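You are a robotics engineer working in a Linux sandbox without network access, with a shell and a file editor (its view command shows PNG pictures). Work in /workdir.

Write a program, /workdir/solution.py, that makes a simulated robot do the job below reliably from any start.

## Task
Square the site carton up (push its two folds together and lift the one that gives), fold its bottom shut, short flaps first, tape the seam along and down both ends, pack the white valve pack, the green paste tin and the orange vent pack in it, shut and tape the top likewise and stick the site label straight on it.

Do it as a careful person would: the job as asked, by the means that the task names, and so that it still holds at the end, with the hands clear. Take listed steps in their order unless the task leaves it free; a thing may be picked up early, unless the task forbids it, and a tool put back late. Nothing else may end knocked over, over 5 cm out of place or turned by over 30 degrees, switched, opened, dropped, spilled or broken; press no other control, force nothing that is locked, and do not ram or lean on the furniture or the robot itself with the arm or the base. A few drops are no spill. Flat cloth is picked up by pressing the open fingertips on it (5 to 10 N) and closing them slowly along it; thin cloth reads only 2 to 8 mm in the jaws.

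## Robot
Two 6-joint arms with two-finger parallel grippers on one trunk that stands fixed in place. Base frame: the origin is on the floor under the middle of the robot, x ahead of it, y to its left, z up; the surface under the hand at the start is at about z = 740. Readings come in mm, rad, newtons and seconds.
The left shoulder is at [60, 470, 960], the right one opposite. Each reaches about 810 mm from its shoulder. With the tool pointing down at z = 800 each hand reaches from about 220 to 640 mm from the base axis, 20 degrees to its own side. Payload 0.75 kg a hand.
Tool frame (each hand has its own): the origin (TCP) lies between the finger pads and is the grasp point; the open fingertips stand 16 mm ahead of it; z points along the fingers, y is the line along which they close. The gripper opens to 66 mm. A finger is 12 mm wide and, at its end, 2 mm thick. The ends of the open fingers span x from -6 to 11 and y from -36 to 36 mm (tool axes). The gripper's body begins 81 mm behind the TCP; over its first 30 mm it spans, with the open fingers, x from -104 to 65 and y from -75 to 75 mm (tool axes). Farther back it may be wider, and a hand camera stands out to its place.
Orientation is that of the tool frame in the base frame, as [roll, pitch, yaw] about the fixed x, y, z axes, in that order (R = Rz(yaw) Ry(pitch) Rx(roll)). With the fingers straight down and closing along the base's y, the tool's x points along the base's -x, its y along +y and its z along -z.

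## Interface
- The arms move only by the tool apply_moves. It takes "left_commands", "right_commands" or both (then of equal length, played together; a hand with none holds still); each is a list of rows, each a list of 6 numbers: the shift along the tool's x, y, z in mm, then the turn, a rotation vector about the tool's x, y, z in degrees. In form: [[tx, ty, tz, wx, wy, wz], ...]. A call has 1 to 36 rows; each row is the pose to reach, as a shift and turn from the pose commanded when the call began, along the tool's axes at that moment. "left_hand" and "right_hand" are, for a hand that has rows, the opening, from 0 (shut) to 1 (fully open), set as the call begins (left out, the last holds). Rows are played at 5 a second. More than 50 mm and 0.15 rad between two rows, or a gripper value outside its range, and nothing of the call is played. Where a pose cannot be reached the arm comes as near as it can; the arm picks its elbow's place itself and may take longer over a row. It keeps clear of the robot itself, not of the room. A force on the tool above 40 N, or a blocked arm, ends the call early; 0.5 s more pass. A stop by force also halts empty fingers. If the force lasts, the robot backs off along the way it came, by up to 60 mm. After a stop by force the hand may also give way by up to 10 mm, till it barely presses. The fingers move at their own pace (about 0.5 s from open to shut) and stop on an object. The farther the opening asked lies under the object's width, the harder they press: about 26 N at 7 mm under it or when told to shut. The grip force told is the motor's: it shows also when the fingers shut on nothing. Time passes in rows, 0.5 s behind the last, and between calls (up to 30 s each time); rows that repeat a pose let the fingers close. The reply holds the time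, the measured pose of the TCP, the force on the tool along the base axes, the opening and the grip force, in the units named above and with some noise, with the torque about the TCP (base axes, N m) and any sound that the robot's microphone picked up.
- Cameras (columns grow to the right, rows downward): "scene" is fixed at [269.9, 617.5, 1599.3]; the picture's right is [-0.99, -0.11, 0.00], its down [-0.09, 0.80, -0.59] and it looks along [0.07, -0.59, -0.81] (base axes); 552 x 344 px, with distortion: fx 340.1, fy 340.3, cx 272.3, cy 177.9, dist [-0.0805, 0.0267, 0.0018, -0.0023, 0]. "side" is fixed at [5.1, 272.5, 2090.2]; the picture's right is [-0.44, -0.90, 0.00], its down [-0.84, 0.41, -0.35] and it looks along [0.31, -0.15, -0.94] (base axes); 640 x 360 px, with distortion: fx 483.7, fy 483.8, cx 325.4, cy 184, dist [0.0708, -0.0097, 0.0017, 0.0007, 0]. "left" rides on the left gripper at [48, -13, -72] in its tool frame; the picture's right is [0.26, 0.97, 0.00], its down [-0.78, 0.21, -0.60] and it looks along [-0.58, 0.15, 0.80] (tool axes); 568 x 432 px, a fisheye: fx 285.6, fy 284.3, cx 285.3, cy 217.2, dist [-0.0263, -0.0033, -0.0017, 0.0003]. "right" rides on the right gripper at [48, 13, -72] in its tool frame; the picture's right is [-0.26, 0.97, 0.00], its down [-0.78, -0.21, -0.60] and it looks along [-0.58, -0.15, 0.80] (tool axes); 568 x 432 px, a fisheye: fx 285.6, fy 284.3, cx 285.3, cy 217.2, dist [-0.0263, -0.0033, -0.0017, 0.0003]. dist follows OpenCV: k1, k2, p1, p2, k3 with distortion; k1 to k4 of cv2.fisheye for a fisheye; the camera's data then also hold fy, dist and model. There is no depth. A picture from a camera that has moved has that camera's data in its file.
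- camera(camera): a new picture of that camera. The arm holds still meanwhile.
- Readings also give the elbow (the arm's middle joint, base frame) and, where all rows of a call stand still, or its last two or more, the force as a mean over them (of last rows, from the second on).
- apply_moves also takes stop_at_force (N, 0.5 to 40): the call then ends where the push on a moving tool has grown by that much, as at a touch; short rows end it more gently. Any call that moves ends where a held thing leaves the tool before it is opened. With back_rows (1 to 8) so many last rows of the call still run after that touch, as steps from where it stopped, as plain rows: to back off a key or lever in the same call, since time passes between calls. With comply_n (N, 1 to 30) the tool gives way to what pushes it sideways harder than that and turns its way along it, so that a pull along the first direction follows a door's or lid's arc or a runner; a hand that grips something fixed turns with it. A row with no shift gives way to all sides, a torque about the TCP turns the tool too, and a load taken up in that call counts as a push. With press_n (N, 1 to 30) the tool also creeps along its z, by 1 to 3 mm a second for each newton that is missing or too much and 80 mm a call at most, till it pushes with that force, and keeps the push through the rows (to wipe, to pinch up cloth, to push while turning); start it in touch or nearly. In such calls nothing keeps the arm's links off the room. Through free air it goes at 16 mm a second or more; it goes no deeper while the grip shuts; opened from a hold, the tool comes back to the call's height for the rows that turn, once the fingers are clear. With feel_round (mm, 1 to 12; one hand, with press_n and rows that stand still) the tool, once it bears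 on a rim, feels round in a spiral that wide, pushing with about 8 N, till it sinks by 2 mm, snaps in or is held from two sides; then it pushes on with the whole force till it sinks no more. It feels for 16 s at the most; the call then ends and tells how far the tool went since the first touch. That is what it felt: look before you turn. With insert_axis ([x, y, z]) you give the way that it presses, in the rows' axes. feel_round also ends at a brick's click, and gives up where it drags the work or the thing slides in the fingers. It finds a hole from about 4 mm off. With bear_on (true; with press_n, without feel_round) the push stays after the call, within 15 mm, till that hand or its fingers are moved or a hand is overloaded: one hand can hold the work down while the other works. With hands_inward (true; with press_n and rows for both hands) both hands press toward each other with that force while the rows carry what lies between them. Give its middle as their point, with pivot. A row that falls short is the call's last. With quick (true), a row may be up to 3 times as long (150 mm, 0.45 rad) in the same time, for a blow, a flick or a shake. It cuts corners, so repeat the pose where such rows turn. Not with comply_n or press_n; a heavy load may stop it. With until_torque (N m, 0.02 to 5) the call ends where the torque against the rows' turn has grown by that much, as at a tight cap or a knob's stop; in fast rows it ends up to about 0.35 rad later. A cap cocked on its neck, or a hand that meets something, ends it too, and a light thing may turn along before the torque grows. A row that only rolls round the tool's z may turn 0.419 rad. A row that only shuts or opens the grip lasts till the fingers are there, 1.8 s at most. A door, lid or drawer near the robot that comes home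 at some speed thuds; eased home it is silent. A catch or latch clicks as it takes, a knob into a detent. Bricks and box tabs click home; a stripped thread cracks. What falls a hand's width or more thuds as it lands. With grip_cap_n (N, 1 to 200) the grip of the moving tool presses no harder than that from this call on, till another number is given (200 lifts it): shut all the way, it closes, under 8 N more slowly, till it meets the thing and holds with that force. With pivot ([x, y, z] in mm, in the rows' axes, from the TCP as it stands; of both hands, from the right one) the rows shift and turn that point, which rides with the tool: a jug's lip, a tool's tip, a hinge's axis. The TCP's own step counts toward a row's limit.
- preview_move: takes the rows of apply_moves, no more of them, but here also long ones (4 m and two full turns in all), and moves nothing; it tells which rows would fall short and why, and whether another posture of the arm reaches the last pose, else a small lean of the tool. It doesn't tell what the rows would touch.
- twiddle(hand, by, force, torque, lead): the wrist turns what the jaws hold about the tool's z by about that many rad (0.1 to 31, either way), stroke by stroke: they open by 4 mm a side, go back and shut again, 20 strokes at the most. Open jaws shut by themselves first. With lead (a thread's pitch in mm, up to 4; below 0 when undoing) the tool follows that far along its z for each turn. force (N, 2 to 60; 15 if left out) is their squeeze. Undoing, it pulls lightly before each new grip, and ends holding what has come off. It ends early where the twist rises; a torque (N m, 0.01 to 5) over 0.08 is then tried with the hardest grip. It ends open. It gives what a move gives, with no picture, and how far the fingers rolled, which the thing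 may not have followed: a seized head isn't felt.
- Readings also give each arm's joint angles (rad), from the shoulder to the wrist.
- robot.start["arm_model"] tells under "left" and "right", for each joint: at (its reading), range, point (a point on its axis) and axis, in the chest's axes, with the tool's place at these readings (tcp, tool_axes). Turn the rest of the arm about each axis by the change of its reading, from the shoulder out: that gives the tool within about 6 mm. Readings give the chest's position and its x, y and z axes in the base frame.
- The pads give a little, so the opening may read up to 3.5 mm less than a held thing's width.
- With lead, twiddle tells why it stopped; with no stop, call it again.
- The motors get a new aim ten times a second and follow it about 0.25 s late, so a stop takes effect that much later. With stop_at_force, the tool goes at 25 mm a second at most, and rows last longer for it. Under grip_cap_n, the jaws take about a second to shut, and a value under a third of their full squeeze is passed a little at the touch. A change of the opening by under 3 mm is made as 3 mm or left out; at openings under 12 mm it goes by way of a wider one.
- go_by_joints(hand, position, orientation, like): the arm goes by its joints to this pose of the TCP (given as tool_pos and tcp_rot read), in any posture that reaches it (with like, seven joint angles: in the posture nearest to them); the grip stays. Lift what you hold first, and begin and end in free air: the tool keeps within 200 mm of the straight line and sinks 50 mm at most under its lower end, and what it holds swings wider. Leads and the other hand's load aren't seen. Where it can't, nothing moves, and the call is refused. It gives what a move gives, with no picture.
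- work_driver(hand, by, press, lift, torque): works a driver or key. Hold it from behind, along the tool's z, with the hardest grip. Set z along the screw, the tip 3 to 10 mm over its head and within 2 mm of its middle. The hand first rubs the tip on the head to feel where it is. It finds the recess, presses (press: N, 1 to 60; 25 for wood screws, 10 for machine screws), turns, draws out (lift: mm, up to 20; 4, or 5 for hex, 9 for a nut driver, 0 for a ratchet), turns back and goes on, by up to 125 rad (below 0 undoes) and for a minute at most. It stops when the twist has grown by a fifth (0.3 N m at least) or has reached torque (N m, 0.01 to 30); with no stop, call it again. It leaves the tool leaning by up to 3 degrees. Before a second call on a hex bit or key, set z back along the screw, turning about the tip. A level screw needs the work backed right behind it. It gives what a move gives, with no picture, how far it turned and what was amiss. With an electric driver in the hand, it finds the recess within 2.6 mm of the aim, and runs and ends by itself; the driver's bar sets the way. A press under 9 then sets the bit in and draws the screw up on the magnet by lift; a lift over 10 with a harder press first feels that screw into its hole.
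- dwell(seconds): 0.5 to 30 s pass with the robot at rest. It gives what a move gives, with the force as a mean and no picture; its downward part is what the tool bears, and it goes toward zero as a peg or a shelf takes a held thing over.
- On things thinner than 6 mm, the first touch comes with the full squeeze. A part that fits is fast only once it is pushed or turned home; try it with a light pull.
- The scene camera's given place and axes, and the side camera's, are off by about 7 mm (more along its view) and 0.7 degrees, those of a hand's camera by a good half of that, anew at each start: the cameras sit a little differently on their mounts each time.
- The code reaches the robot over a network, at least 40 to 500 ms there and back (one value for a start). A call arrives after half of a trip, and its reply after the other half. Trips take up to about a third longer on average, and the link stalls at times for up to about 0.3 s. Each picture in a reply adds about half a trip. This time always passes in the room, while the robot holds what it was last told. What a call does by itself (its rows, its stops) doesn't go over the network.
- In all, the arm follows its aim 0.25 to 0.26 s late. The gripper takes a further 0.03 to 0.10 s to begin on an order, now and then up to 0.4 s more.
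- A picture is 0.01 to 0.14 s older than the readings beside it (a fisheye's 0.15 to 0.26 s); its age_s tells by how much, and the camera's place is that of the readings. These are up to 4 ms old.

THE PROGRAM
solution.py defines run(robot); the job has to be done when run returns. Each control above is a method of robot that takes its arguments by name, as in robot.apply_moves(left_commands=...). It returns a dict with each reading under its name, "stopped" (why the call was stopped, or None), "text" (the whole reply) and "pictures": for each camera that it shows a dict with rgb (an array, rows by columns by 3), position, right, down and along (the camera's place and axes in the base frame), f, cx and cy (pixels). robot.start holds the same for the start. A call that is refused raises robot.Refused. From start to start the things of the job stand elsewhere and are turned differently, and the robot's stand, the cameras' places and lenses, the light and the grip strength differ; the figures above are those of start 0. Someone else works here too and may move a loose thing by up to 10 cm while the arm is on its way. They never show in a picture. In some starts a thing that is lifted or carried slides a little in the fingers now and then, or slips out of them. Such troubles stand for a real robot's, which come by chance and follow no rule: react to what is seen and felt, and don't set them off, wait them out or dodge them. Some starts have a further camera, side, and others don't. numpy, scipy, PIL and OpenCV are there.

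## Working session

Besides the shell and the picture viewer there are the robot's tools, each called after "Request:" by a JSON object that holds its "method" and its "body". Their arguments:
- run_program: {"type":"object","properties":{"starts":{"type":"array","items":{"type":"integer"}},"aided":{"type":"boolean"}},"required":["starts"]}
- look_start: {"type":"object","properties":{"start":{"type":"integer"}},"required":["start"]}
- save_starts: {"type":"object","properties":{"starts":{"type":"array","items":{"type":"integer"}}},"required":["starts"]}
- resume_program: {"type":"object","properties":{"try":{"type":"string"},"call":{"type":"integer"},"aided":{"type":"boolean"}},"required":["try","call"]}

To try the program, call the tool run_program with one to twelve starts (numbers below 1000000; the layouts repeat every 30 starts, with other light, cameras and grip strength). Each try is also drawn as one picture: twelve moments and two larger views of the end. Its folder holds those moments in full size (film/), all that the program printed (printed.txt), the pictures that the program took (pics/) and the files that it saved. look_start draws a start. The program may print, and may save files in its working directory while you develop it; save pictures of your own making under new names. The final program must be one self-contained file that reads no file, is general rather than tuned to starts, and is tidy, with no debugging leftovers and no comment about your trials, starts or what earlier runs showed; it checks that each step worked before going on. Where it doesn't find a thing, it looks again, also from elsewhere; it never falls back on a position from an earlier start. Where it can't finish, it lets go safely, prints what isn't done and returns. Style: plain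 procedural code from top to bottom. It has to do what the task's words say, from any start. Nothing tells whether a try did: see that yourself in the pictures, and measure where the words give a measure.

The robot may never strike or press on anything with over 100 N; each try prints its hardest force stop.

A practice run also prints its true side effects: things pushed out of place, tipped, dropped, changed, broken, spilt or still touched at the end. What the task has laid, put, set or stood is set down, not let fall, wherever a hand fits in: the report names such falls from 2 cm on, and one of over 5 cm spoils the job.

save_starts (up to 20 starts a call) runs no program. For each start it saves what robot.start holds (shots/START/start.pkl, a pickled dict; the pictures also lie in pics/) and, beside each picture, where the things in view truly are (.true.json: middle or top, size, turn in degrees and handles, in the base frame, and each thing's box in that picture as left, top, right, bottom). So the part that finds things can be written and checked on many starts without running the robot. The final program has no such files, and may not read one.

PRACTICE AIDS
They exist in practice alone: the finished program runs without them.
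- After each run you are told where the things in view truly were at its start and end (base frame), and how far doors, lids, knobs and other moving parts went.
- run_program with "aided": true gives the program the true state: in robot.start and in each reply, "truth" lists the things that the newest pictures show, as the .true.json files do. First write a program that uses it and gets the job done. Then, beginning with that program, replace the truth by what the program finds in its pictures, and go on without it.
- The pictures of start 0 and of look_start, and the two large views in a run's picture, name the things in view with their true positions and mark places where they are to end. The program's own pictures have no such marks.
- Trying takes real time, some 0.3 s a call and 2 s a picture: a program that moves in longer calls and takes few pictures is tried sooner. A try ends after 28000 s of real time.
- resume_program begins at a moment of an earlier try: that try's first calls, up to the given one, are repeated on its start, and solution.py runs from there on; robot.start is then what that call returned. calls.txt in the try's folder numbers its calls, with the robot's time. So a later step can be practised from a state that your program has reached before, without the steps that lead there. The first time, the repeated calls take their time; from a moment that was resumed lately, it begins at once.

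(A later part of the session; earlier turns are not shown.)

View /workdir/view/last.png

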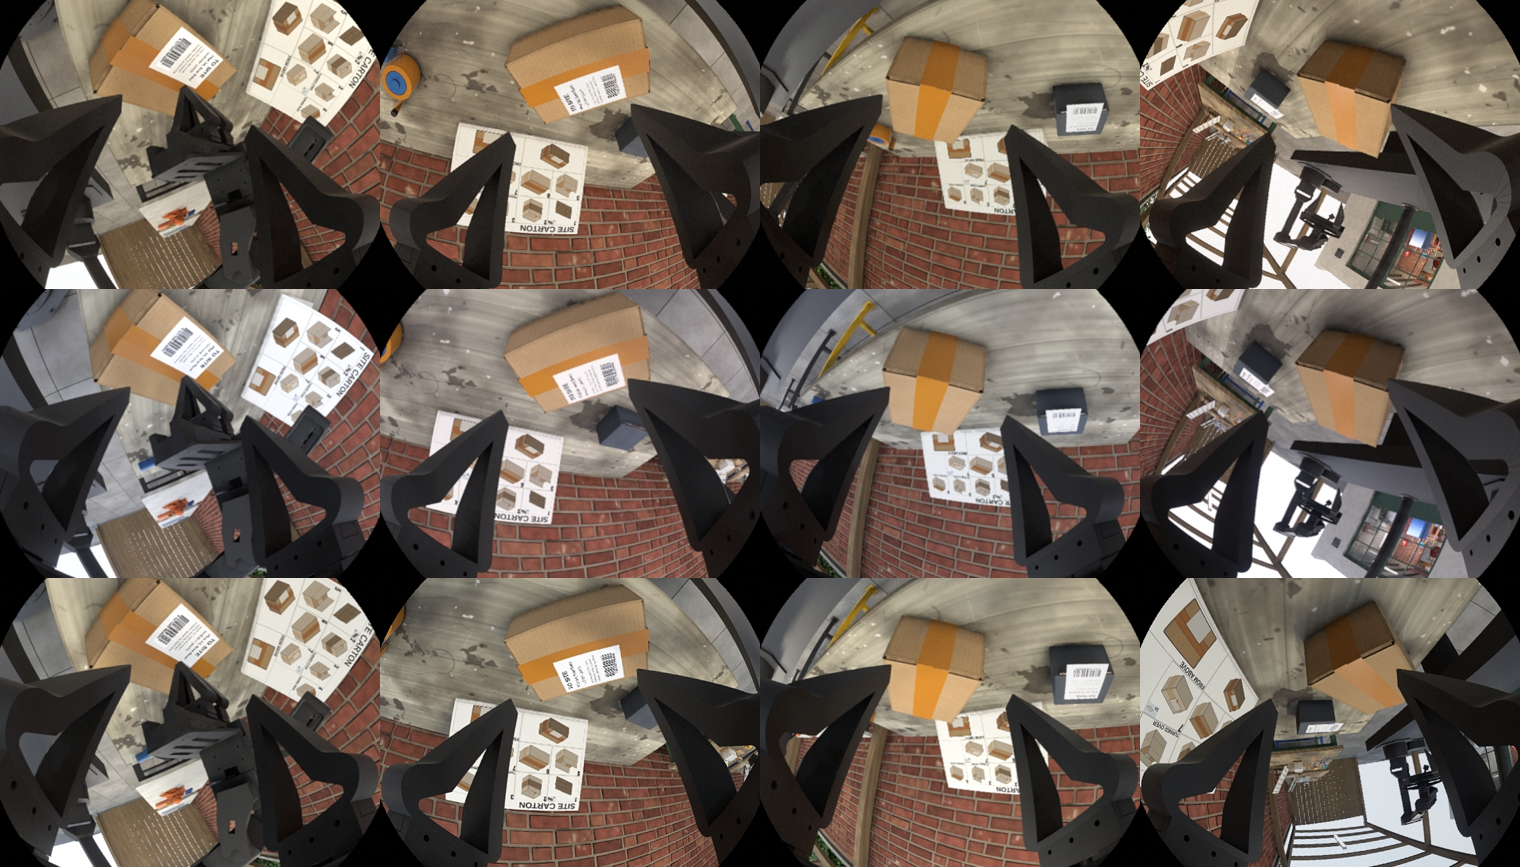

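Request:
{"method": "run_program", "body": {"starts": [114,115,116,117,118,119]}}

```text
start 114: the program ran to its end; ended at 1877 s after 899 calls; force stops 0; side effects: none; picture: runs/099_start114/film.png
truly, at the start (base frame, mm): white valve pack middle [345.0, 132.0, 759.0], turned 132.0 degrees; site carton inside top [367.0, -70.0, 818.0], turned -96.0 degrees; green paste tin middle [542.0, 369.0, 758.0], turned 95.0 degrees; orange vent pack middle [465.0, 160.0, 756.0], turned -108.0 degrees; site label middle [619.0, 101.0, 815.0], turned -71.0 degrees; site carton left bottom flap middle [330.0, -31.0, 748.0], turned to 0.0 degrees (shut 90.0, open 0.0); site carton front bottom flap middle [323.0, -66.0, 742.0], turned to 0.0 degrees (shut 90.0, open 0.0); site carton left wall middle [415.0, -40.0, 748.0], turned to 2.0 degrees (shut 90.0, open 0.0); site carton back bottom flap middle [308.0, -215.0, 751.0], turned to 0.0 degrees (shut 90.0, open 0.0); site carton back wall middle [397.0, -224.0, 751.0], turned to 178.0 degrees (shut 90.0, open 0.0); site carton right bottom flap middle [309.0, -251.0, 744.0], turned to -0.0 degrees (shut 90.0, open 0.0); site carton left top flap middle [499.0, -48.0, 748.0], turned to 0.0 degrees (shut 90.0, open 0.0); site carton right wall middle [393.0, -259.0, 744.0], turned to 2.0 degrees (shut 90.0, open 0.0); site carton front top flap middle [500.0, -83.0, 742.0], turned to 0.0 degrees (shut 90.0, open 0.0); site carton back top flap middle [485.0, -232.0, 751.0], turned to 0.0 degrees (shut 90.0, open 0.0); site carton right top flap middle [478.0, -267.0, 744.0], turned to -0.0 degrees (shut 90.0, open 0.0)
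truly, at the end (base frame, mm): site carton middle [473.0, -99.0, 792.0], turned -43.0 degrees; white valve pack middle [384.0, -107.0, 766.0], turned -131.0 degrees; green paste tin middle [493.0, -178.0, 765.0], turned 83.0 degrees; orange vent pack middle [440.0, -139.0, 759.0], turned -133.0 degrees; site label middle [442.0, -130.0, 845.0], turned -133.0 degrees; blue tape gun middle [534.0, -461.0, 769.0], turned 19.0 degrees; site carton back top flap middle [394.0, -184.0, 843.0], turned to 90.2 degrees (shut 90.0, open 0.0); site carton right top flap middle [474.0, -205.0, 839.0], turned to 90.0 degrees (shut 90.0, open 0.0); site carton back wall middle [368.0, -212.0, 792.0], turned to 90.2 degrees (shut 90.0, open 0.0)
truly, parts that move: site carton left bottom flap turns from 90 (shut) to 0 (open) degrees: 0 at the start, 0 to 137.9 on the way, 89.7 at the end; site carton front bottom flap turns from 90 (shut) to 0 (open) degrees: 0 at the start, -4.3 to 90.3 on the way, 90 at the end; site carton left wall turns from 90 (shut) to 0 (open) degrees: 2 at the start, 2 to 135 on the way, 89.8 at the end; site carton back bottom flap turns from 90 (shut) to 0 (open) degrees: 0 at the start, -1 to 90.3 on the way, 90 at the end; site carton back wall turns from 90 (shut) to 0 (open) degrees: 178 at the start, 45 to 178 on the way, 90.2 at the end; site carton right bottom flap turns from 90 (shut) to 0 (open) degrees: -0 at the start, -0 to 130.9 on the way, 89.7 at the end; site carton left top flap turns from 90 (shut) to 0 (open) degrees: 0 at the start, 0 to 126.2 on the way, 90 at the end; site carton right wall turns from 90 (shut) to 0 (open) degrees: 2 at the start, 2 to 135 on the way, 89.8 at the end
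Tape: 227 mm along the seam, and down the ends 50 mm and 50 mm
Mishap: stopped in row 5 (right hand): the held thing left the tool; the commanded pose is now the measured one
Tape: 227 mm along the seam, and down the ends 50 mm and 50 mm
Label: 0.3 degrees askew
The carton is packed, taped and labelled.

start 115: the program ran to its end; ended at 1725 s after 889 calls; force stops 0; side effects: none; picture: runs/099_start115/film.png
truly, at the start (base frame, mm): white valve pack middle [349.0, 205.0, 759.0], turned -178.0 degrees; site carton inside top [420.0, -125.0, 818.0], turned -90.0 degrees; green paste tin middle [459.0, 198.0, 758.0], turned -135.0 degrees; orange vent pack middle [460.0, 80.0, 756.0], turned -95.0 degrees; site label middle [580.0, 100.0, 815.0], turned -90.0 degrees; site carton left bottom flap middle [380.0, -90.0, 748.0], turned to 0.0 degrees (shut 90.0, open 0.0); site carton front bottom flap middle [376.0, -125.0, 742.0], turned to 0.0 degrees (shut 90.0, open 0.0); site carton back bottom flap middle [376.0, -275.0, 751.0], turned to 0.0 degrees (shut 90.0, open 0.0); site carton left wall middle [465.0, -90.0, 748.0], turned to 2.0 degrees (shut 90.0, open 0.0); site carton right bottom flap middle [380.0, -310.0, 744.0], turned to -0.0 degrees (shut 90.0, open 0.0); site carton back wall middle [465.0, -275.0, 751.0], turned to 178.0 degrees (shut 90.0, open 0.0); label feeder middle [606.0, 100.0, 777.0], turned -90.0 degrees; site carton right wall middle [465.0, -310.0, 744.0], turned to 2.0 degrees (shut 90.0, open 0.0); site carton left top flap middle [550.0, -90.0, 748.0], turned to 0.0 degrees (shut 90.0, open 0.0); site carton front top flap middle [554.0, -125.0, 742.0], turned to 0.0 degrees (shut 90.0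, open 0.0); site carton back top flap middle [554.0, -275.0, 751.0], turned to 0.0 degrees (shut 90.0, open 0.0)
truly, at the end (base frame, mm): site carton middle [470.0, -96.0, 792.0], turned -42.0 degrees; white valve pack middle [378.0, -102.0, 766.0], turned -129.0 degrees; site carton inside top [419.0, -153.0, 748.0], turned -42.0 degrees; green paste tin middle [491.0, -170.0, 765.0], turned -149.0 degrees; orange vent pack middle [436.0, -132.0, 759.0], turned -131.0 degrees; site label middle [439.0, -125.0, 845.0], turned -132.0 degrees; blue tape gun middle [470.0, -531.0, 769.0], turned 9.0 degrees; site carton right top flap middle [473.0, -202.0, 839.0], turned to 89.9 degrees (shut 90.0, open 0.0); site carton back top flap middle [392.0, -181.0, 843.0], turned to 90.1 degrees (shut 90.0, open 0.0); site carton back wall middle [366.0, -209.0, 792.0], turned to 89.6 degrees (shut 90.0, open 0.0)
truly, parts that move: site carton left bottom flap turns from 90 (shut) to 0 (open) degrees: 0 at the start, 0 to 135.6 on the way, 89.7 at the end; site carton front bottom flap turns from 90 (shut) to 0 (open) degrees: 0 at the start, -5 to 90.3 on the way, 90 at the end; site carton back bottom flap turns from 90 (shut) to 0 (open) degrees: 0 at the start, -0.9 to 90.3 on the way, 90 at the end; site carton left wall turns from 90 (shut) to 0 (open) degrees: 2 at the start, 2 to 135 on the way, 90.4 at the end; site carton right bottom flap turns from 90 (shut) to 0 (open) degrees: -0 at the start, -0 to 135.8 on the way, 89.7 at the end; site carton back wall turns from 90 (shut) to 0 (open) degrees: 178 at the start, 45 to 178 on the way, 89.6 at the end; site carton right wall turns from 90 (shut) to 0 (open) degrees: 2 at the start, 2 to 135 on the way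, 90.4 at the end; site carton left top flap turns from 90 (shut) to 0 (open) degrees: 0 at the start, 0 to 126.1 on the way, 89.9 at the end
Tape: 227 mm along the seam, and down the ends 50 mm and 50 mm
Mishap: the paste tin is no longer where it was
Tape: 227 mm along the seam, and down the ends 50 mm and 50 mm
Label: 0.5 degrees askew
The carton is packed, taped and labelled.

start 116: the program ran to its end; ended at 1890 s after 868 calls; force stops 0; side effects: none; picture: runs/099_start116/film.png
truly, at the start (base frame, mm): site carton middle [370.0, -166.0, 742.0], turned -89.0 degrees; white valve pack middle [347.0, 200.0, 759.0], turned 116.0 degrees; site carton inside top [326.0, -166.0, 818.0], turned -89.0 degrees; green paste tin middle [478.0, 164.0, 758.0], turned 113.0 degrees; orange vent pack middle [313.0, 22.0, 756.0], turned -16.0 degrees; site label middle [554.0, 30.0, 815.0], turned -95.0 degrees; site carton left wall middle [370.0, -130.0, 748.0], turned to 2.0 degrees (shut 90.0, open 0.0); site carton back wall middle [373.0, -315.0, 751.0], turned to 178.0 degrees (shut 90.0, open 0.0); site carton front bottom flap middle [281.0, -167.0, 742.0], turned to 0.0 degrees (shut 90.0, open 0.0); site carton left bottom flap middle [285.0, -132.0, 748.0], turned to 0.0 degrees (shut 90.0, open 0.0); site carton back bottom flap middle [284.0, -317.0, 751.0], turned to 0.0 degrees (shut 90.0, open 0.0); site carton left top flap middle [454.0, -129.0, 748.0], turned to 0.0 degrees (shut 90.0, open 0.0); site carton front top flap middle [459.0, -164.0, 742.0], turned to 0.0 degrees (shut 90.0, open 0.0); site carton back top flap middle [462.0, -314.0, 751.0], turned to 0.0 degrees (shut 90.0, open 0.0); site carton right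 wall middle [374.0, -351.0, 744.0], turned to 2.0 degrees (shut 90.0, open 0.0); site carton right bottom flap middle [289.0, -352.0, 744.0], turned to -0.0 degrees (shut 90.0, open 0.0)
truly, at the end (base frame, mm): site carton middle [473.0, -99.0, 792.0], turned -41.0 degrees; white valve pack middle [383.0, -102.0, 766.0], turned 49.0 degrees; green paste tin middle [493.0, -175.0, 765.0], turned 113.0 degrees; orange vent pack middle [438.0, -137.0, 759.0], turned -132.0 degrees; site label middle [443.0, -129.0, 845.0], turned -130.0 degrees; blue tape gun middle [450.0, -515.0, 769.0], turned 8.0 degrees; site carton back top flap middle [395.0, -185.0, 843.0], turned to 90.1 degrees (shut 90.0, open 0.0); site carton right top flap middle [477.0, -205.0, 839.0], turned to 89.9 degrees (shut 90.0, open 0.0); site carton back wall middle [369.0, -213.0, 792.0], turned to 89.3 degrees (shut 90.0, open 0.0)
truly, parts that move: site carton left wall turns from 90 (shut) to 0 (open) degrees: 2 at the start, 2 to 135 on the way, 90.7 at the end; site carton back wall turns from 90 (shut) to 0 (open) degrees: 178 at the start, 45 to 178 on the way, 89.3 at the end; site carton front bottom flap turns from 90 (shut) to 0 (open) degrees: 0 at the start, -5.9 to 90.3 on the way, 90 at the end; site carton left bottom flap turns from 90 (shut) to 0 (open) degrees: 0 at the start, 0 to 137.4 on the way, 89.7 at the end; site carton back bottom flap turns from 90 (shut) to 0 (open) degrees: 0 at the start, 0 to 90.3 on the way, 90 at the end; site carton left top flap turns from 90 (shut) to 0 (open) degrees: 0 at the start, 0 to 127.8 on the way, 89.9 at the end; site carton front top flap turns from 90 (shut) to 0 (open) degrees: 0 at the start, -0.3 to 90.3 on the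 way, 90.3 at the end; site carton back top flap turns from 90 (shut) to 0 (open) degrees: 0 at the start, -2.1 to 90.3 on the way, 90.1 at the end
Mishap: the vent pack was not caught squarely
Tape: 227 mm along the seam, and down the ends 50 mm and 50 mm
Mishap: stopped in row 14 (right hand): the held thing left the tool; the commanded pose is now the measured one
Tape: 227 mm along the seam, and down the ends 50 mm and 50 mm
Label: 1.5 degrees askew
The carton is packed, taped and labelled.

start 117: the program ran to its end; ended at 1847 s after 862 calls; force stops 1, the hardest at 40 N; side effects: none; picture: runs/099_start117/film.png
truly, at the start (base frame, mm): site carton middle [462.0, -136.0, 742.0], turned -61.0 degrees; white valve pack middle [450.0, 245.0, 759.0], turned 143.0 degrees; site carton inside top [423.0, -157.0, 818.0], turned -61.0 degrees; green paste tin middle [616.0, 226.0, 758.0], turned -71.0 degrees; orange vent pack middle [448.0, 97.0, 756.0], turned -103.0 degrees; site label middle [595.0, 98.0, 815.0], turned -97.0 degrees; site carton left bottom flap middle [371.0, -146.0, 748.0], turned to 0.0 degrees (shut 90.0, open 0.0); site carton front bottom flap middle [385.0, -178.0, 742.0], turned to 0.0 degrees (shut 90.0, open 0.0); site carton left wall middle [446.0, -105.0, 748.0], turned to 2.0 degrees (shut 90.0, open 0.0); site carton left top flap middle [520.0, -64.0, 748.0], turned to 0.0 degrees (shut 90.0, open 0.0); site carton back bottom flap middle [457.0, -310.0, 751.0], turned to 0.0 degrees (shut 90.0, open 0.0); site carton front top flap middle [540.0, -93.0, 742.0], turned to 0.0 degrees (shut 90.0, open 0.0); site carton back wall middle [535.0, -267.0, 751.0], turned to 178.0 degrees (shut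 90.0, open 0.0); site carton back top flap middle [612.0, -224.0, 751.0], turned to 0.0 degrees (shut 90.0, open 0.0)
truly, at the end (base frame, mm): site carton middle [474.0, -95.0, 792.0], turned -42.0 degrees; white valve pack middle [381.0, -102.0, 766.0], turned 48.0 degrees; site carton inside top [423.0, -151.0, 748.0], turned -42.0 degrees; green paste tin middle [493.0, -174.0, 765.0], turned -39.0 degrees; orange vent pack middle [439.0, -134.0, 759.0], turned -132.0 degrees; site label middle [443.0, -125.0, 845.0], turned -132.0 degrees; blue tape gun middle [559.0, -581.0, 769.0], turned 9.0 degrees; site carton back top flap middle [395.0, -178.0, 843.0], turned to 90.1 degrees (shut 90.0, open 0.0); site carton right top flap middle [477.0, -200.0, 839.0], turned to 90.0 degrees (shut 90.0, open 0.0); site carton back wall middle [369.0, -207.0, 792.0], turned to 89.1 degrees (shut 90.0, open 0.0)
truly, parts that move: site carton left bottom flap turns from 90 (shut) to 0 (open) degrees: 0 at the start, -0.6 to 139.4 on the way, 89.7 at the end; site carton front bottom flap turns from 90 (shut) to 0 (open) degrees: 0 at the start, -7.7 to 90.3 on the way, 90 at the end; site carton left wall turns from 90 (shut) to 0 (open) degrees: 2 at the start, 2 to 134.2 on the way, 90.9 at the end; site carton left top flap turns from 90 (shut) to 0 (open) degrees: 0 at the start, 0 to 127.6 on the way, 90 at the end; site carton back bottom flap turns from 90 (shut) to 0 (open) degrees: 0 at the start, -0.3 to 90.3 on the way, 90 at the end; site carton front top flap turns from 90 (shut) to 0 (open) degrees: 0 at the start, -1.5 to 90.3 on the way, 90.3 at the end; site carton back wall turns from 90 (shut) to 0 (open) degrees: 178 at the start, 45.8 to 178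 on the way, 89.1 at the end; site carton back top flap turns from 90 (shut) to 0 (open) degrees: 0 at the start, -1.4 to 90.3 on the way, 90.1 at the end
Tape: 227 mm along the seam, and down the ends 50 mm and 50 mm
Mishap: stopped in row 4 (right hand): the force on the tool passed its limit at 40 N (the readings are from after the stop); the commanded pose is now the measured one
Tape: 227 mm along the seam, and down the ends 50 mm and 50 mm
Label: 0.3 degrees askew
The carton is packed, taped and labelled.

start 118: the program ran to its end; ended at 1784 s after 858 calls; force stops 0; side effects: none; picture: runs/099_start118/film.png
truly, at the start (base frame, mm): site carton middle [478.0, -103.0, 742.0], turned -79.0 degrees; white valve pack middle [352.0, 208.0, 759.0], turned 106.0 degrees; site carton inside top [434.0, -112.0, 818.0], turned -79.0 degrees; green paste tin middle [370.0, 311.0, 758.0], turned 174.0 degrees; orange vent pack middle [330.0, 81.0, 756.0], turned -89.0 degrees; site label middle [550.0, 162.0, 815.0], turned -90.0 degrees; label feeder middle [576.0, 162.0, 777.0], turned -90.0 degrees; site carton left bottom flap middle [388.0, -85.0, 748.0], turned to 0.0 degrees (shut 90.0, open 0.0); site carton front bottom flap middle [391.0, -120.0, 742.0], turned to 0.0 degrees (shut 90.0, open 0.0); site carton left wall middle [472.0, -69.0, 748.0], turned to 2.0 degrees (shut 90.0, open 0.0); site carton back bottom flap middle [420.0, -267.0, 751.0], turned to 0.0 degrees (shut 90.0, open 0.0); site carton back wall middle [507.0, -250.0, 751.0], turned to 178.0 degrees (shut 90.0, open 0.0); site carton left top flap middle [555.0, -53.0, 748.0], turned to 0.0 degrees (shut 90.0, open 0.0); site carton front top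 flap middle [565.0, -86.0, 742.0], turned to 0.0 degrees (shut 90.0, open 0.0)
truly, at the end (base frame, mm): site carton middle [472.0, -99.0, 792.0], turned -42.0 degrees; white valve pack middle [381.0, -104.0, 766.0], turned 51.0 degrees; site carton inside top [421.0, -156.0, 748.0], turned -42.0 degrees; green paste tin middle [500.0, -174.0, 765.0], turned 167.0 degrees; orange vent pack middle [438.0, -135.0, 759.0], turned -132.0 degrees; site label middle [440.0, -129.0, 845.0], turned -132.0 degrees; blue tape gun middle [518.0, -499.0, 769.0], turned 31.0 degrees; site carton back top flap middle [394.0, -184.0, 843.0], turned to 90.1 degrees (shut 90.0, open 0.0); site carton right top flap middle [475.0, -204.0, 839.0], turned to 90.0 degrees (shut 90.0, open 0.0); site carton back wall middle [368.0, -212.0, 792.0], turned to 89.5 degrees (shut 90.0, open 0.0)
truly, parts that move: site carton left bottom flap turns from 90 (shut) to 0 (open) degrees: 0 at the start, 0 to 146.2 on the way, 89.7 at the end; site carton front bottom flap turns from 90 (shut) to 0 (open) degrees: 0 at the start, -7.5 to 90.3 on the way, 90 at the end; site carton left wall turns from 90 (shut) to 0 (open) degrees: 2 at the start, 2 to 135 on the way, 90.5 at the end; site carton back bottom flap turns from 90 (shut) to 0 (open) degrees: 0 at the start, 0 to 90.3 on the way, 90 at the end; site carton back wall turns from 90 (shut) to 0 (open) degrees: 178 at the start, 45 to 178 on the way, 89.5 at the end; site carton left top flap turns from 90 (shut) to 0 (open) degrees: 0 at the start, 0 to 129.8 on the way, 90 at the end; site carton front top flap turns from 90 (shut) to 0 (open) degrees: 0 at the start, -0.2 to 90.3 on the way, 90.3 at the end; site carton back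 top flap turns from 90 (shut) to 0 (open) degrees: 0 at the start, -1.8 to 90.3 on the way, 90.1 at the end
Tape: 227 mm along the seam, and down the ends 50 mm and 50 mm
Mishap: the paste tin is no longer where it was
Tape: 227 mm along the seam, and down the ends 50 mm and 50 mm
Label: -0.8 degrees askew
The carton is packed, taped and labelled.

start 119: the program ran to its end; ended at 1168 s after 562 calls; force stops 0; side effects: none; picture: runs/099_start119/film.png
truly, at the start (base frame, mm): site carton middle [327.0, -116.0, 742.0], turned -74.0 degrees; white valve pack middle [396.0, 170.0, 759.0], turned -94.0 degrees; site carton inside top [284.0, -128.0, 818.0], turned -74.0 degrees; green paste tin middle [536.0, 275.0, 758.0], turned 162.0 degrees; orange vent pack middle [300.0, 186.0, 756.0], turned 26.0 degrees; site label middle [482.0, 143.0, 815.0], turned -84.0 degrees; label feeder middle [508.0, 145.0, 777.0], turned -84.0 degrees; site carton left top flap middle [400.0, -60.0, 748.0], turned to 0.0 degrees (shut 90.0, open 0.0); site carton left wall middle [318.0, -83.0, 748.0], turned to 2.0 degrees (shut 90.0, open 0.0); site carton left bottom flap middle [236.0, -105.0, 748.0], turned to 0.0 degrees (shut 90.0, open 0.0); site carton front bottom flap middle [242.0, -140.0, 742.0], turned to 0.0 degrees (shut 90.0, open 0.0); site carton back wall middle [368.0, -261.0, 751.0], turned to 178.0 degrees (shut 90.0, open 0.0); site carton front top flap middle [413.0, -93.0, 742.0], turned to 0.0 degrees (shut 90.0, open 0.0); site carton back bottom flap middle [282.0, -285.0, 751.0], turned to 0.0 degrees (shut 90.0, open 0.0); site carton back top flap middle [453.0, -237.0, 751.0], turned to 0.0 degrees (shut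 90.0, open 0.0); site carton right wall middle [377.0, -295.0, 744.0], turned to 2.0 degrees (shut 90.0, open 0.0)
truly, at the end (base frame, mm): site carton middle [537.0, -229.0, 792.0], turned -55.0 degrees; white valve pack middle [377.0, 40.0, 764.0], turned -76.0 degrees; green paste tin middle [536.0, 275.0, 758.0], turned 162.0 degrees; orange vent pack middle [300.0, 186.0, 756.0], turned 26.0 degrees; site label middle [482.0, 143.0, 815.0], turned -84.0 degrees; site carton back top flap middle [410.0, -317.0, 881.0], turned to -0.1 degrees (shut 90.0, open 0.0); site carton right top flap middle [538.0, -364.0, 877.0], turned to 0.0 degrees (shut 90.0, open 0.0); blue tape gun middle [481.0, -622.0, 769.0], turned 15.0 degrees; site carton back wall middle [411.0, -317.0, 792.0], turned to 89.6 degrees (shut 90.0, open 0.0); site carton right wall middle [538.0, -364.0, 792.0], turned to 90.4 degrees (shut 90.0, open 0.0); site carton front top flap middle [536.0, -230.0, 881.0], turned to 1.2 degrees (shut 90.0, open 0.0); site carton left top flap middle [409.0, -181.0, 877.0], turned to -0.0 degrees (shut 90.0, open 0.0); site carton right bottom flap middle [516.0, -333.0, 746.0], turned to 89.8 degrees (shut 90.0, open 0.0); site carton back bottom flap middle [442.0, -295.0, 742.0], turned to 90.1 degrees (shut 90.0, open 0.0)
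truly, parts that move: site carton left top flap turns from 90 (shut) to 0 (open) degrees: 0 at the start, 0 to 0 on the way, -0 at the end; site carton left wall turns from 90 (shut) to 0 (open) degrees: 2 at the start, 2 to 135 on the way, 90.4 at the end; site carton left bottom flap turns from 90 (shut) to 0 (open) degrees: 0 at the start, 0 to 131.8 on the way, 89.8 at the end; site carton front bottom flap turns from 90 (shut) to 0 (open) degrees: 0 at the start, -6.2 to 90.3 on the way, 90.1 at the end; site carton back wall turns from 90 (shut) to 0 (open) degrees: 178 at the start, 45 to 178 on the way, 89.6 at the end; site carton front top flap turns from 90 (shut) to 0 (open) degrees: 0 at the start, 0 to 4.4 on the way, 1.2 at the end; site carton back bottom flap turns from 90 (shut) to 0 (open) degrees: 0 at the start, 0 to 90.3 on the way, 90.1 at the end; site carton back top flap turns from 90 (shut) to 0 (open) degrees: 0 at the start, -1.9 to 5.3 on the way, -0.1 at the end
Tape: 227 mm along the seam, and down the ends 50 mm and 50 mm
Mishap: the valve pack has caught on the carton
Mishap: the valve pack is no longer where it was
Mishap: the valve pack is no longer where it was
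Mishap: the valve pack is no longer where it was
Mishap: the valve pack is no longer where it was
Mishap: the valve pack is no longer where it was
Not done: pack the valve pack; pack the paste tin; pack the vent pack; fold its top shut; tape the top; stick the label on; put the tape gun back; clear the hands
```

```bash
cd /workdir; ls; ls runs | tail -5; cat runs/099_start119/printed.txt; ls runs/099_start119 runs/099_start119/pics | head -120
```

```text
__pycache__
data
dev.py
old
pics
runs
shots
solution.py
src
start0
state
tools
view
099_start116
099_start117
099_start118
099_start119
pack048.py
Tape: 227 mm along the seam, and down the ends 50 mm and 50 mm
Mishap: the valve pack has caught on the carton
Mishap: the valve pack is no longer where it was
Mishap: the valve pack is no longer where it was
Mishap: the valve pack is no longer where it was
Mishap: the valve pack is no longer where it was
Mishap: the valve pack is no longer where it was
Not done: pack the valve pack; pack the paste tin; pack the vent pack; fold its top shut; tape the top; stick the label on; put the tape gun back; clear the hands
runs/099_start119:
calls.txt
film
film.png
pics
printed.txt
solution.py

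runs/099_start119/pics:
000_left.json
000_left.png
000_right.json
000_right.png
000_scene.json
000_scene.png
000_side.json
000_side.png
005_left.json
005_left.png
009_left.json
009_left.png
012_left.json
012_left.png
016_left.json
016_left.png
019_left.json
019_left.png
023_left.json
023_left.png
027_left.json
027_left.png
032_right.json
032_right.png
036_right.json
036_right.png
039_right.json
039_right.png
043_right.json
043_right.png
046_right.json
046_right.png
050_right.json
050_right.png
054_right.json
054_right.png
059_left.json
059_left.png
062_right.json
062_right.png
066_left.json
066_left.png
069_right.json
069_right.png
082_right.json
082_right.png
086_right.json
086_right.png
091_right.json
091_right.png
096_right.json
096_right.png
107_right.json
107_right.png
118_left.json
118_left.png
122_right.json
122_right.png
126_right.json
126_right.png
149_left.json
149_left.png
153_right.json
153_right.png
170_left.json
170_left.png
172_right.json
172_right.png
178_left.json
178_left.png
183_right.json
183_right.png
198_left.json
198_left.png
202_right.json
202_right.png
218_left.json
218_left.png
223_right.json
223_right.png
239_left.json
239_left.png
243_right.json
243_right.png
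262_left.json
262_left.png
266_right.json
266_right.png
284_left.json
284_left.png
286_right.json
286_right.png
295_left.json
295_left.png
298_right.json
298_right.png
301_right.json
301_right.png
304_right.json
304_right.png
308_right.json
308_right.png
315_right.json
315_right.png
371_right.json
371_right.png
379_left.json
379_left.png
383_right.json
383_right.png
406_left.json
```

```bash
cd /workdir; cat src/e_things.py src/h_look.py
```

```text
# ---------------------------------------------------------------- finding the things

# Each thing's parts (size, colour, middle, corners), in a frame that lies on the bench under it.
THINGS = {
    "flat carton": [((372, 254, 9), "card", (0, 0, 4.5), 4)],
    "feeder": [((114, 76, 1), "white", (0, 0, 75.2), 4), ((110, 120, 74), "slate", (32, 0, 37), 4)],
    "tape gun": [((133, 21, 30), "blue", (-87, -18, 29), 4), ((74, 74, 1), "blue", (34, 8, 53.5), 20),
                 ((110, 110, 48), "tape", (34, 8, 29), 24), ((25, 25, 50), "dark", (141, -50, 29), 12)],
    "leaflet": [((50, 420, 1), "white", (25, 0, 0), 4)],
    "valve pack": [((95, 48, 38), "pale", (0, 0, 19), 4)],
    "paste tin": [((53, 53, 36), "green", (0, 0, 18), 16)],
    "vent pack": [((60, 42, 32), "orange", (0, 0, 16), 4), ((60, 13, 0.4), "pale", (0, 0, 32.2), 4)],
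}
# How the gun may lie once it has fallen: on its proper face, on the other one, or on either edge.
GUN_LIES = [pose(height * Z, turn(pitch * Y) @ turn(roll * X))
            for height, pitch, roll in ((0, 0, 0), (51, -1, 176), (49, -22, -90), (46, -7, 90))]
# The goods on their sides or ends.
TIPPED = {
    "valve pack": [[((95, 38, 48), "pale", (0, 0, 24), 4)]],
    "paste tin": [[((50, 36, 46), "green", (0, 0, 23), 4)]],
    "vent pack": [[((60, 32, 42), "orange", (0, 0, 21), 4)], [((42, 32, 60), "orange", (0, 0, 30), 4)]],
}
GOODS = ("valve pack", "paste tin", "vent pack")


def shape(name, T):
    if name == "leaflet":
        return [part(T @ spun(-61.3 * Y), (309, 420, 1), "white", (154.5, 0, 0))]
    return [part(T, *piece) for piece in S["parts"][name]]


def is_round(name):
    return S["parts"][name][0][3] > 4


def stains(views, points, colour, screens=()):
    """How much of a colour the pictures show at an array of points, as far as some blocks do not hide them."""
    total = weight = np.zeros(points.shape[:2])
    for view in views:
        both, inside = sampled(view, points, np.dstack([tones(view), uncovered(view)]))
        burnt = np.clip((sampled(view, points)[0][..., 0] - 225.0) / 30, 0, 1)  # near full scale, warm colours come out weak
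        both[..., 0] += burnt * np.maximum(both[..., 0], 0)
        for screen in screens:
            inside &= first_hits(view["place"][:3, 3], points.reshape(-1, 3), [screen]).reshape(inside.shape) > 1
        way = points - view["place"][:3, 3]
        share = inside * (both[..., 3] > 0.9) * (view["f"] * way[..., 2] / (way ** 2).sum(2)) ** 2
        total, weight = total + share * likeness(both[..., :3], colour), weight + share
    return (total / (weight + 1e-9)).astype(np.float32)


def spot(pieces, views, middle, span, yaws, allowed=lambda points: True, places=3, screens=()):
    """The likeliest places (x, y, yaw) for a thing, by the colours of its parts' tops."""
    corner, count = np.asarray(middle[:2]) - span, (np.full(2, 2) * span / 4).astype(int)
    rim = int(max(np.hypot(*size[:2]) / 2 + np.hypot(*centre[:2]) for size, _, centre, _ in pieces) / 4) + 5
    scores = np.zeros((len(pieces), len(yaws), count[1], count[0]))
    for piece_scores, (size, colour, centre, corners) in zip(scores, pieces):
        top = BENCH + centre[2] + size[2] / 2
        points = grid([*(corner - 4 * rim), top], 4 * X, 4 * Y, *(count + 2 * rim))
        found = stains(views, points, colour, screens) * allowed(points)
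        for score, yaw in zip(piece_scores, yaws):
            T, ring, _, _ = part(placed(0, 0, yaw), size, colour, centre, corners)
            inside = np.zeros((2 * rim + 1, 2 * rim + 1), np.float32)
            polygon = 4 * at(T, np.c_[ring, 0 * ring[:, 0]])[:, :2] + 16 * rim
            cv2.fillConvexPoly(inside, polygon.astype(np.int32), 1, shift=4)
            around = cv2.dilate(inside, np.ones((9, 9))) - inside
            score += cv2.matchTemplate(found, inside / inside.sum() - around / around.sum(), cv2.TM_CCORR)
    points = grid([*corner, BENCH], 4 * X, 4 * Y, *count)
    scores = np.minimum(scores.mean(0), 3 * scores[0]) * allowed(points)
    best = []
    for _ in range(places):
        k, row, column = np.unravel_index(scores.argmax(), scores.shape)
        best.append((scores.max(), [*points[row, column, :2], yaws[k]]))
        scores *= np.linalg.norm(points - points[row, column], axis=2) > 30
    return best


def note(name, T):
    """Remember where a thing is, also as something to keep clear of."""
    S["at"][name] = T
    S["room"][name] = as_blocks(shape(name, T))
    if name == "tape gun":
        S["room"][name].append(block(T, [90, 56, 58], [108, -34, 29]))
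    if name == "feeder":
        S["room"][name] = [block(T, [116, 78, 36], [0, 0, 58]), block(T, [118, 120, 74], [26, 0, 37])]


def boxed(pieces, lie):
    """The parts of a thing that lies turned over, as upright ones of the same extent."""
    return [(np.sqrt(lie[:3, :3] ** 2 @ np.square(size)), colour, at(lie, centre), corners if abs(lie[2, 2]) > 0.9 else 4)
            for size, colour, centre, corners in pieces if lie[2, 2] > 0.9 or min(size[:1] + size[2:]) > 25]


def find(name, views, near=None, within=150):
    """Look for a thing in some pictures, near a place or all over the bench. True if it was found."""
    def allowed(points):
        free = points[..., 0] > S["edge"] - 10
        for other_name, T in S["at"].items():
            if other_name == "leaflet" != name:
                free &= (np.abs(at(inv(T), points) - 250 * X)[..., :2] > [255, 225]).any(2)
            elif other_name != name and other_name in S["room"]:
                for size, _, centre, _ in S["parts"][other_name]:
                    free &= (np.abs(at(inv(T), points) - centre)[..., :2] > np.array(size[:2]) / 2).any(2)
        return free & (points[..., 1] < S["left edge"])

    middle, span = ((570, -100), np.array([380, 700])) if near is None else (near[:3, 3], np.full(2, within))
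    yaws = {"flat carton": range(-180, 0, 4), "leaflet": range(-40, 41, 4), "feeder": range(-72, 73, 6),
            "tape gun": range(-180, 180, 6)}.get(name, range(-90, 90, 10))
    manners, tries = [(S["parts"][name], np.eye(4))], []
    if name in S["fallen"]:
        manners = product([THINGS[name], *TIPPED.get(name, [])], GUN_LIES if name == "tape gun" else [np.eye(4)])
    for k, (parts, lie) in enumerate(manners):
        S["parts"][name] = parts
        for score, guess in spot(boxed(parts, lie), views, middle, span, [0] if is_round(name) else list(yaws), allowed,
                                 5 if near is None else 3, S["room"].get("feeder", []) if name in GOODS else []):
            close = [view for view in views if in_picture(view, project(view, [*guess[:2], BENCH + 30]), -60)]
            close.sort(key=lambda view: np.linalg.norm(view["place"][:3, 3] - [*guess[:2], BENCH]))
            numbers, share, _ = fit(lambda p: shape(name, placed(*p) @ lie), guess, [20, 20, 0.01 if is_round(name) else 10],
                                    close[:6], [name], 30 if name == "leaflet" else 14)
            tries.append((score + share + 0.05 * (k == 0), score, share, placed(*numbers) @ lie, parts))
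    _, score, share, T, S["parts"][name] = max(tries, key=lambda t: t[0])
    if score < 0.15 or share < 0.25:
        return False
    note(name, T)
    return True


def bench_edge(views, corner, outward, along, steps, length):
    """How far outward from a corner of the searched strip the bench ends: where it gets darker and colder."""
    points = grid([*corner, BENCH], 3 * outward, 8 * along, steps, length // 8)
    drops = []
    for view in views:
        both, inside = sampled(view, points, np.dstack([tones(view), uncovered(view)]))
        level, shown = both[..., :3] @ [3, 0, 1], inside & (both[..., 3] > 0.9) & (likeness(both[..., :3], "card") < 0.5)
        drops.append(np.ma.masked_array(np.clip(level[:, :-3] - level[:, 3:], -0.4, 0.4), ~(shown[:, :-3] & shown[:, 3:])))
    drops = np.ma.concatenate(drops)
    return 3 * (np.argmax(drops.sum(0).filled(0) / (drops.count(0) + 40)) + 1.5)


def take_stock():
    """Survey the bench and find its edges and all things on it."""
    for _ in range(2):
        views = survey()
        balance(views)
        S["edge"] = 420 - bench_edge(views, (420, -550), -X, Y, 85, 900)
        S["left edge"] = 280 + bench_edge(views, (S["edge"] + 20, 280), Y, X, 130, 400)
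        furnish(S["edge"])
        missing = [name for name in THINGS if not find(name, views)]
        if not missing:
            S["gun home"] = S["gun rest"] = S["at"]["tape gun"]
            return
    raise Trouble("not found on the bench: " + ", ".join(missing))


# ---------------------------------------------------------------- looking again

def aimed(hand, target, way, roll):
    """The tool pose whose camera sees a point past the fingers, at the end of a way from it."""
    rotation = axes(way, x=-Z) @ turn(roll * Z) @ turn(17 * Y)
    return pose(target - way - rotation @ S["mount"][hand][:3, 3], rotation)


def first_sight(hand, poses):
    """A list with one picture, from the first of some poses that has room; an empty one if none has."""
    beside = arm_balls(other(hand), S["aim"][other(hand)])
    rating, (T,) = choose(lambda T: margin(hand, [T], (), 66, beside), ((T,) for T in poses), 35)
    if rating < 10:
        return []
    travel(hand, T, width=66)
    return [look(hand)]


def peer(hand, target, away=380.0, bearing=0.0):
    """Look at a point from some way off; the bearing counts from the arm's own."""
    heading = bearing + np.degrees(np.arctan2(*(target - SHOULDER[hand][:3, 3])[1::-1]))
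    options = product((0, 60, 130), (0, 20, -20, 40, -40), (55, 45, 65, 35), (0, 50, -50))
    return first_sight(hand, (aimed(hand, target, (away + farther) * turn((heading + aside) * Z) @ turn(slope * Y) @ X, roll)
                              for farther, aside, slope, roll in options))


def see(name, hands=(L, R)):
    """Find a thing anew, near where it last was: first from close by, then from farther off and from other sides."""
    for away, bearing in ((300, 0), (420, 35), (480, -35)):
        target = at(S["at"][name], 30 * Z)
        views = [view for hand in hands for view in peer(hand, target, away + 100 * (name == "flat carton"), bearing)]
        if views and find(name, views, S["at"][name], 150 if away < 450 else 300):
            return S["at"][name]
    raise Trouble(f"the {name} was not found again")


def search(name):
    """Look for a thing that has fallen: round the place where it fell, and then all along the bench."""
    fell = S["at"][name]
    for target in [fell[:3, 3]] + [np.array([S["edge"] + 190, y, BENCH]) for y in
                                   sorted(range(-650, 500, 280), key=lambda y: abs(y - fell[1, 3]))]:
        hands = [hand for hand in SIDE if abs(target[1] - SHOULDER[hand][1, 3]) < 750]
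        views = [view for hand in hands for bearing in (-25, 25) for view in peer(hand, target, 450, bearing)]
        if views and find(name, views, pose(target), 260):
            views += [view for hand in hands for view in peer(hand, at(S["at"][name], 30 * Z), 320)]
            if find(name, views, S["at"][name], 80):
                return S["at"][name]
    raise Trouble(f"the {name} has fallen and was not found again")


def still_there(name, hand):
    """Whether a last look from close by shows a thing where it was seen; small differences are taken over."""
    T = S["at"][name]
    numbers, share, _ = fit(lambda p: shape(name, placed(*p)), [*T[:2, 3], yaw_of(T)],
                            [5, 5, 0.01 if is_round(name) else 3], [look(hand)], [name], 8, 8)
    if share < 0.35 or np.hypot(*(numbers[:2] - T[:2, 3])) > 12:
        return False
    note(name, placed(*numbers))
    return True


def note_carton(box):
    S["carton"], S["room"]["carton"] = box, as_blocks(carton_parts(box))
    return box


def fit_carton(box, views, play_mm=15.0, flaps=(10, 10, 10, 10)):
    """Fit the carton to some pictures, where it may have moved by some mm and its upper flaps by some degrees."""
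    K = shifted(box["K"], (BENCH - min(T[2, 3] - np.abs(T[2, :3]) @ half for T, _, half, _ in carton_parts(box))) * Z)
    flaps = np.where(box["upper"] == 90, 0, flaps)

    def varied(p):
        shear = box["shear"] + p[4]
        sink = 75 * (cosd(shear) - cosd(box["shear"])) * (K[2, 2] < 0.5)
        return carton(shifted(turned(K, K[:3, 3], p[3] * Z), p[:3] + sink * Z),
                      box["upper"] + p[5:9] * (flaps > 0), box["lower"] + p[9:], shear)

    loose = np.where(box["lower"] < 60, 6.0, 0.01)
    spread = [play_mm, play_mm, 1.0, play_mm / 2, 8.0 if loose.min() > 1 else 0.01, *np.maximum(flaps, 1e-6), *loose]
    numbers, share, _ = fit(lambda p: carton_parts(varied(p)), np.zeros(13), spread, views, CARTON, play_mm)
    return varied(numbers), share


def swing_flaps(box, views):
    """The carton with each upper flap at the angle, out of all, at which the pictures show its rims best.

    Its side rims count less than its tip, as those of the neighbouring flaps can pass for them."""
    def evidence(side, angle):
        parts = carton_parts(dict(box, upper=np.where(np.arange(4) == side, angle, box["upper"])))
        rims = [rim_profiles(parts, view, things, 3, 10, 3 * side + 1) for view in views]
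        return sum((rim["score"].max(1) - np.where(rim["free"], 0.3, 0.15))
                   @ np.where(rim["local"][:, 2] > FLAP / 2 - 1, 1, 0.4) for rim in rims if rim)

    box, things = dict(box, upper=box["upper"].copy()), room(("bench", "stand", *CARTON))
    for side in (BACK, FRONT, FAR, NEAR):
        score, angle = max((evidence(side, angle), angle) for angle in range(-30, 88, 3))
        if score > evidence(side, box["upper"][side]) + 2:
            box["upper"][side] = angle
    return box


def sweep_for_carton(box, views):
    """Fits of the carton that start from the likeliest places around where it last was."""
    K, lies = box["K"], box["K"][2, 2] < 0.5
    size = (LENGTH, 2 * STILTS) if lies else (LENGTH, WIDTH)
    top = WIDTH * np.array([-sind(box["shear"]), 0, cosd(box["shear"])]) if lies else (K[2, 3] - BENCH + 50) * Z
    slices = [((*size, 1), "card", share * top - top[0] / 2 * X, 4) for share in (0, 0.5, 1)]
    places = spot(slices, views, K[:3, 3], np.full(2, 170), list(yaw_of(K) + np.arange(-48, 49, 8)))
    return [fit_carton(dict(box, K=pose([x, y, K[2, 3]], turn((yaw - yaw_of(K)) * Z) @ K[:3, :3])), views, 30)
            for _, (x, y, yaw) in places]


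def best_fit(fits):
    return max(fits, key=lambda found: found[1])


def see_carton(box, moving=(L, R), play_mm=15.0, flaps=(10, 10, 10, 10), others=()):
    """Look at the carton, which should be about as given, or else like one of some others.

    The hands that are not moving look from where they are; after several mishaps, the others begin from another side."""
    note_carton(box)
    for bearing in np.roll((0, 30, -30), -(S["mishaps"] // 2)):
        views = [view for hand in SIDE for view in (peer(hand, box["K"][:3, 3], 400, bearing * SIDE[hand])
                                                    if hand in moving else [look(hand)])]
        seen, share = best_fit(fit_carton(guess, views, play_mm, flaps) for guess in (box, *others))
        for guess in (box, *others):
            if share < 0.78:
                tries = [(seen, share), fit_carton(guess, views, 35, flaps)]
                if len(moving) == 2:
                    tries += sweep_for_carton(guess, views)
                seen, share = fit_carton(best_fit(tries)[0], views, 10, flaps)
        if seen["K"][2, 2] > 0.5 and max(seen["upper"][[BACK, FRONT]]) < 40:
            seen, share = best_fit([(seen, share - 0.01), fit_carton(swing_flaps(seen, views), views, 10, flaps)])
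        if share > 0.62:
            return note_carton(seen)
    raise Trouble("the carton does not look as it should")
```

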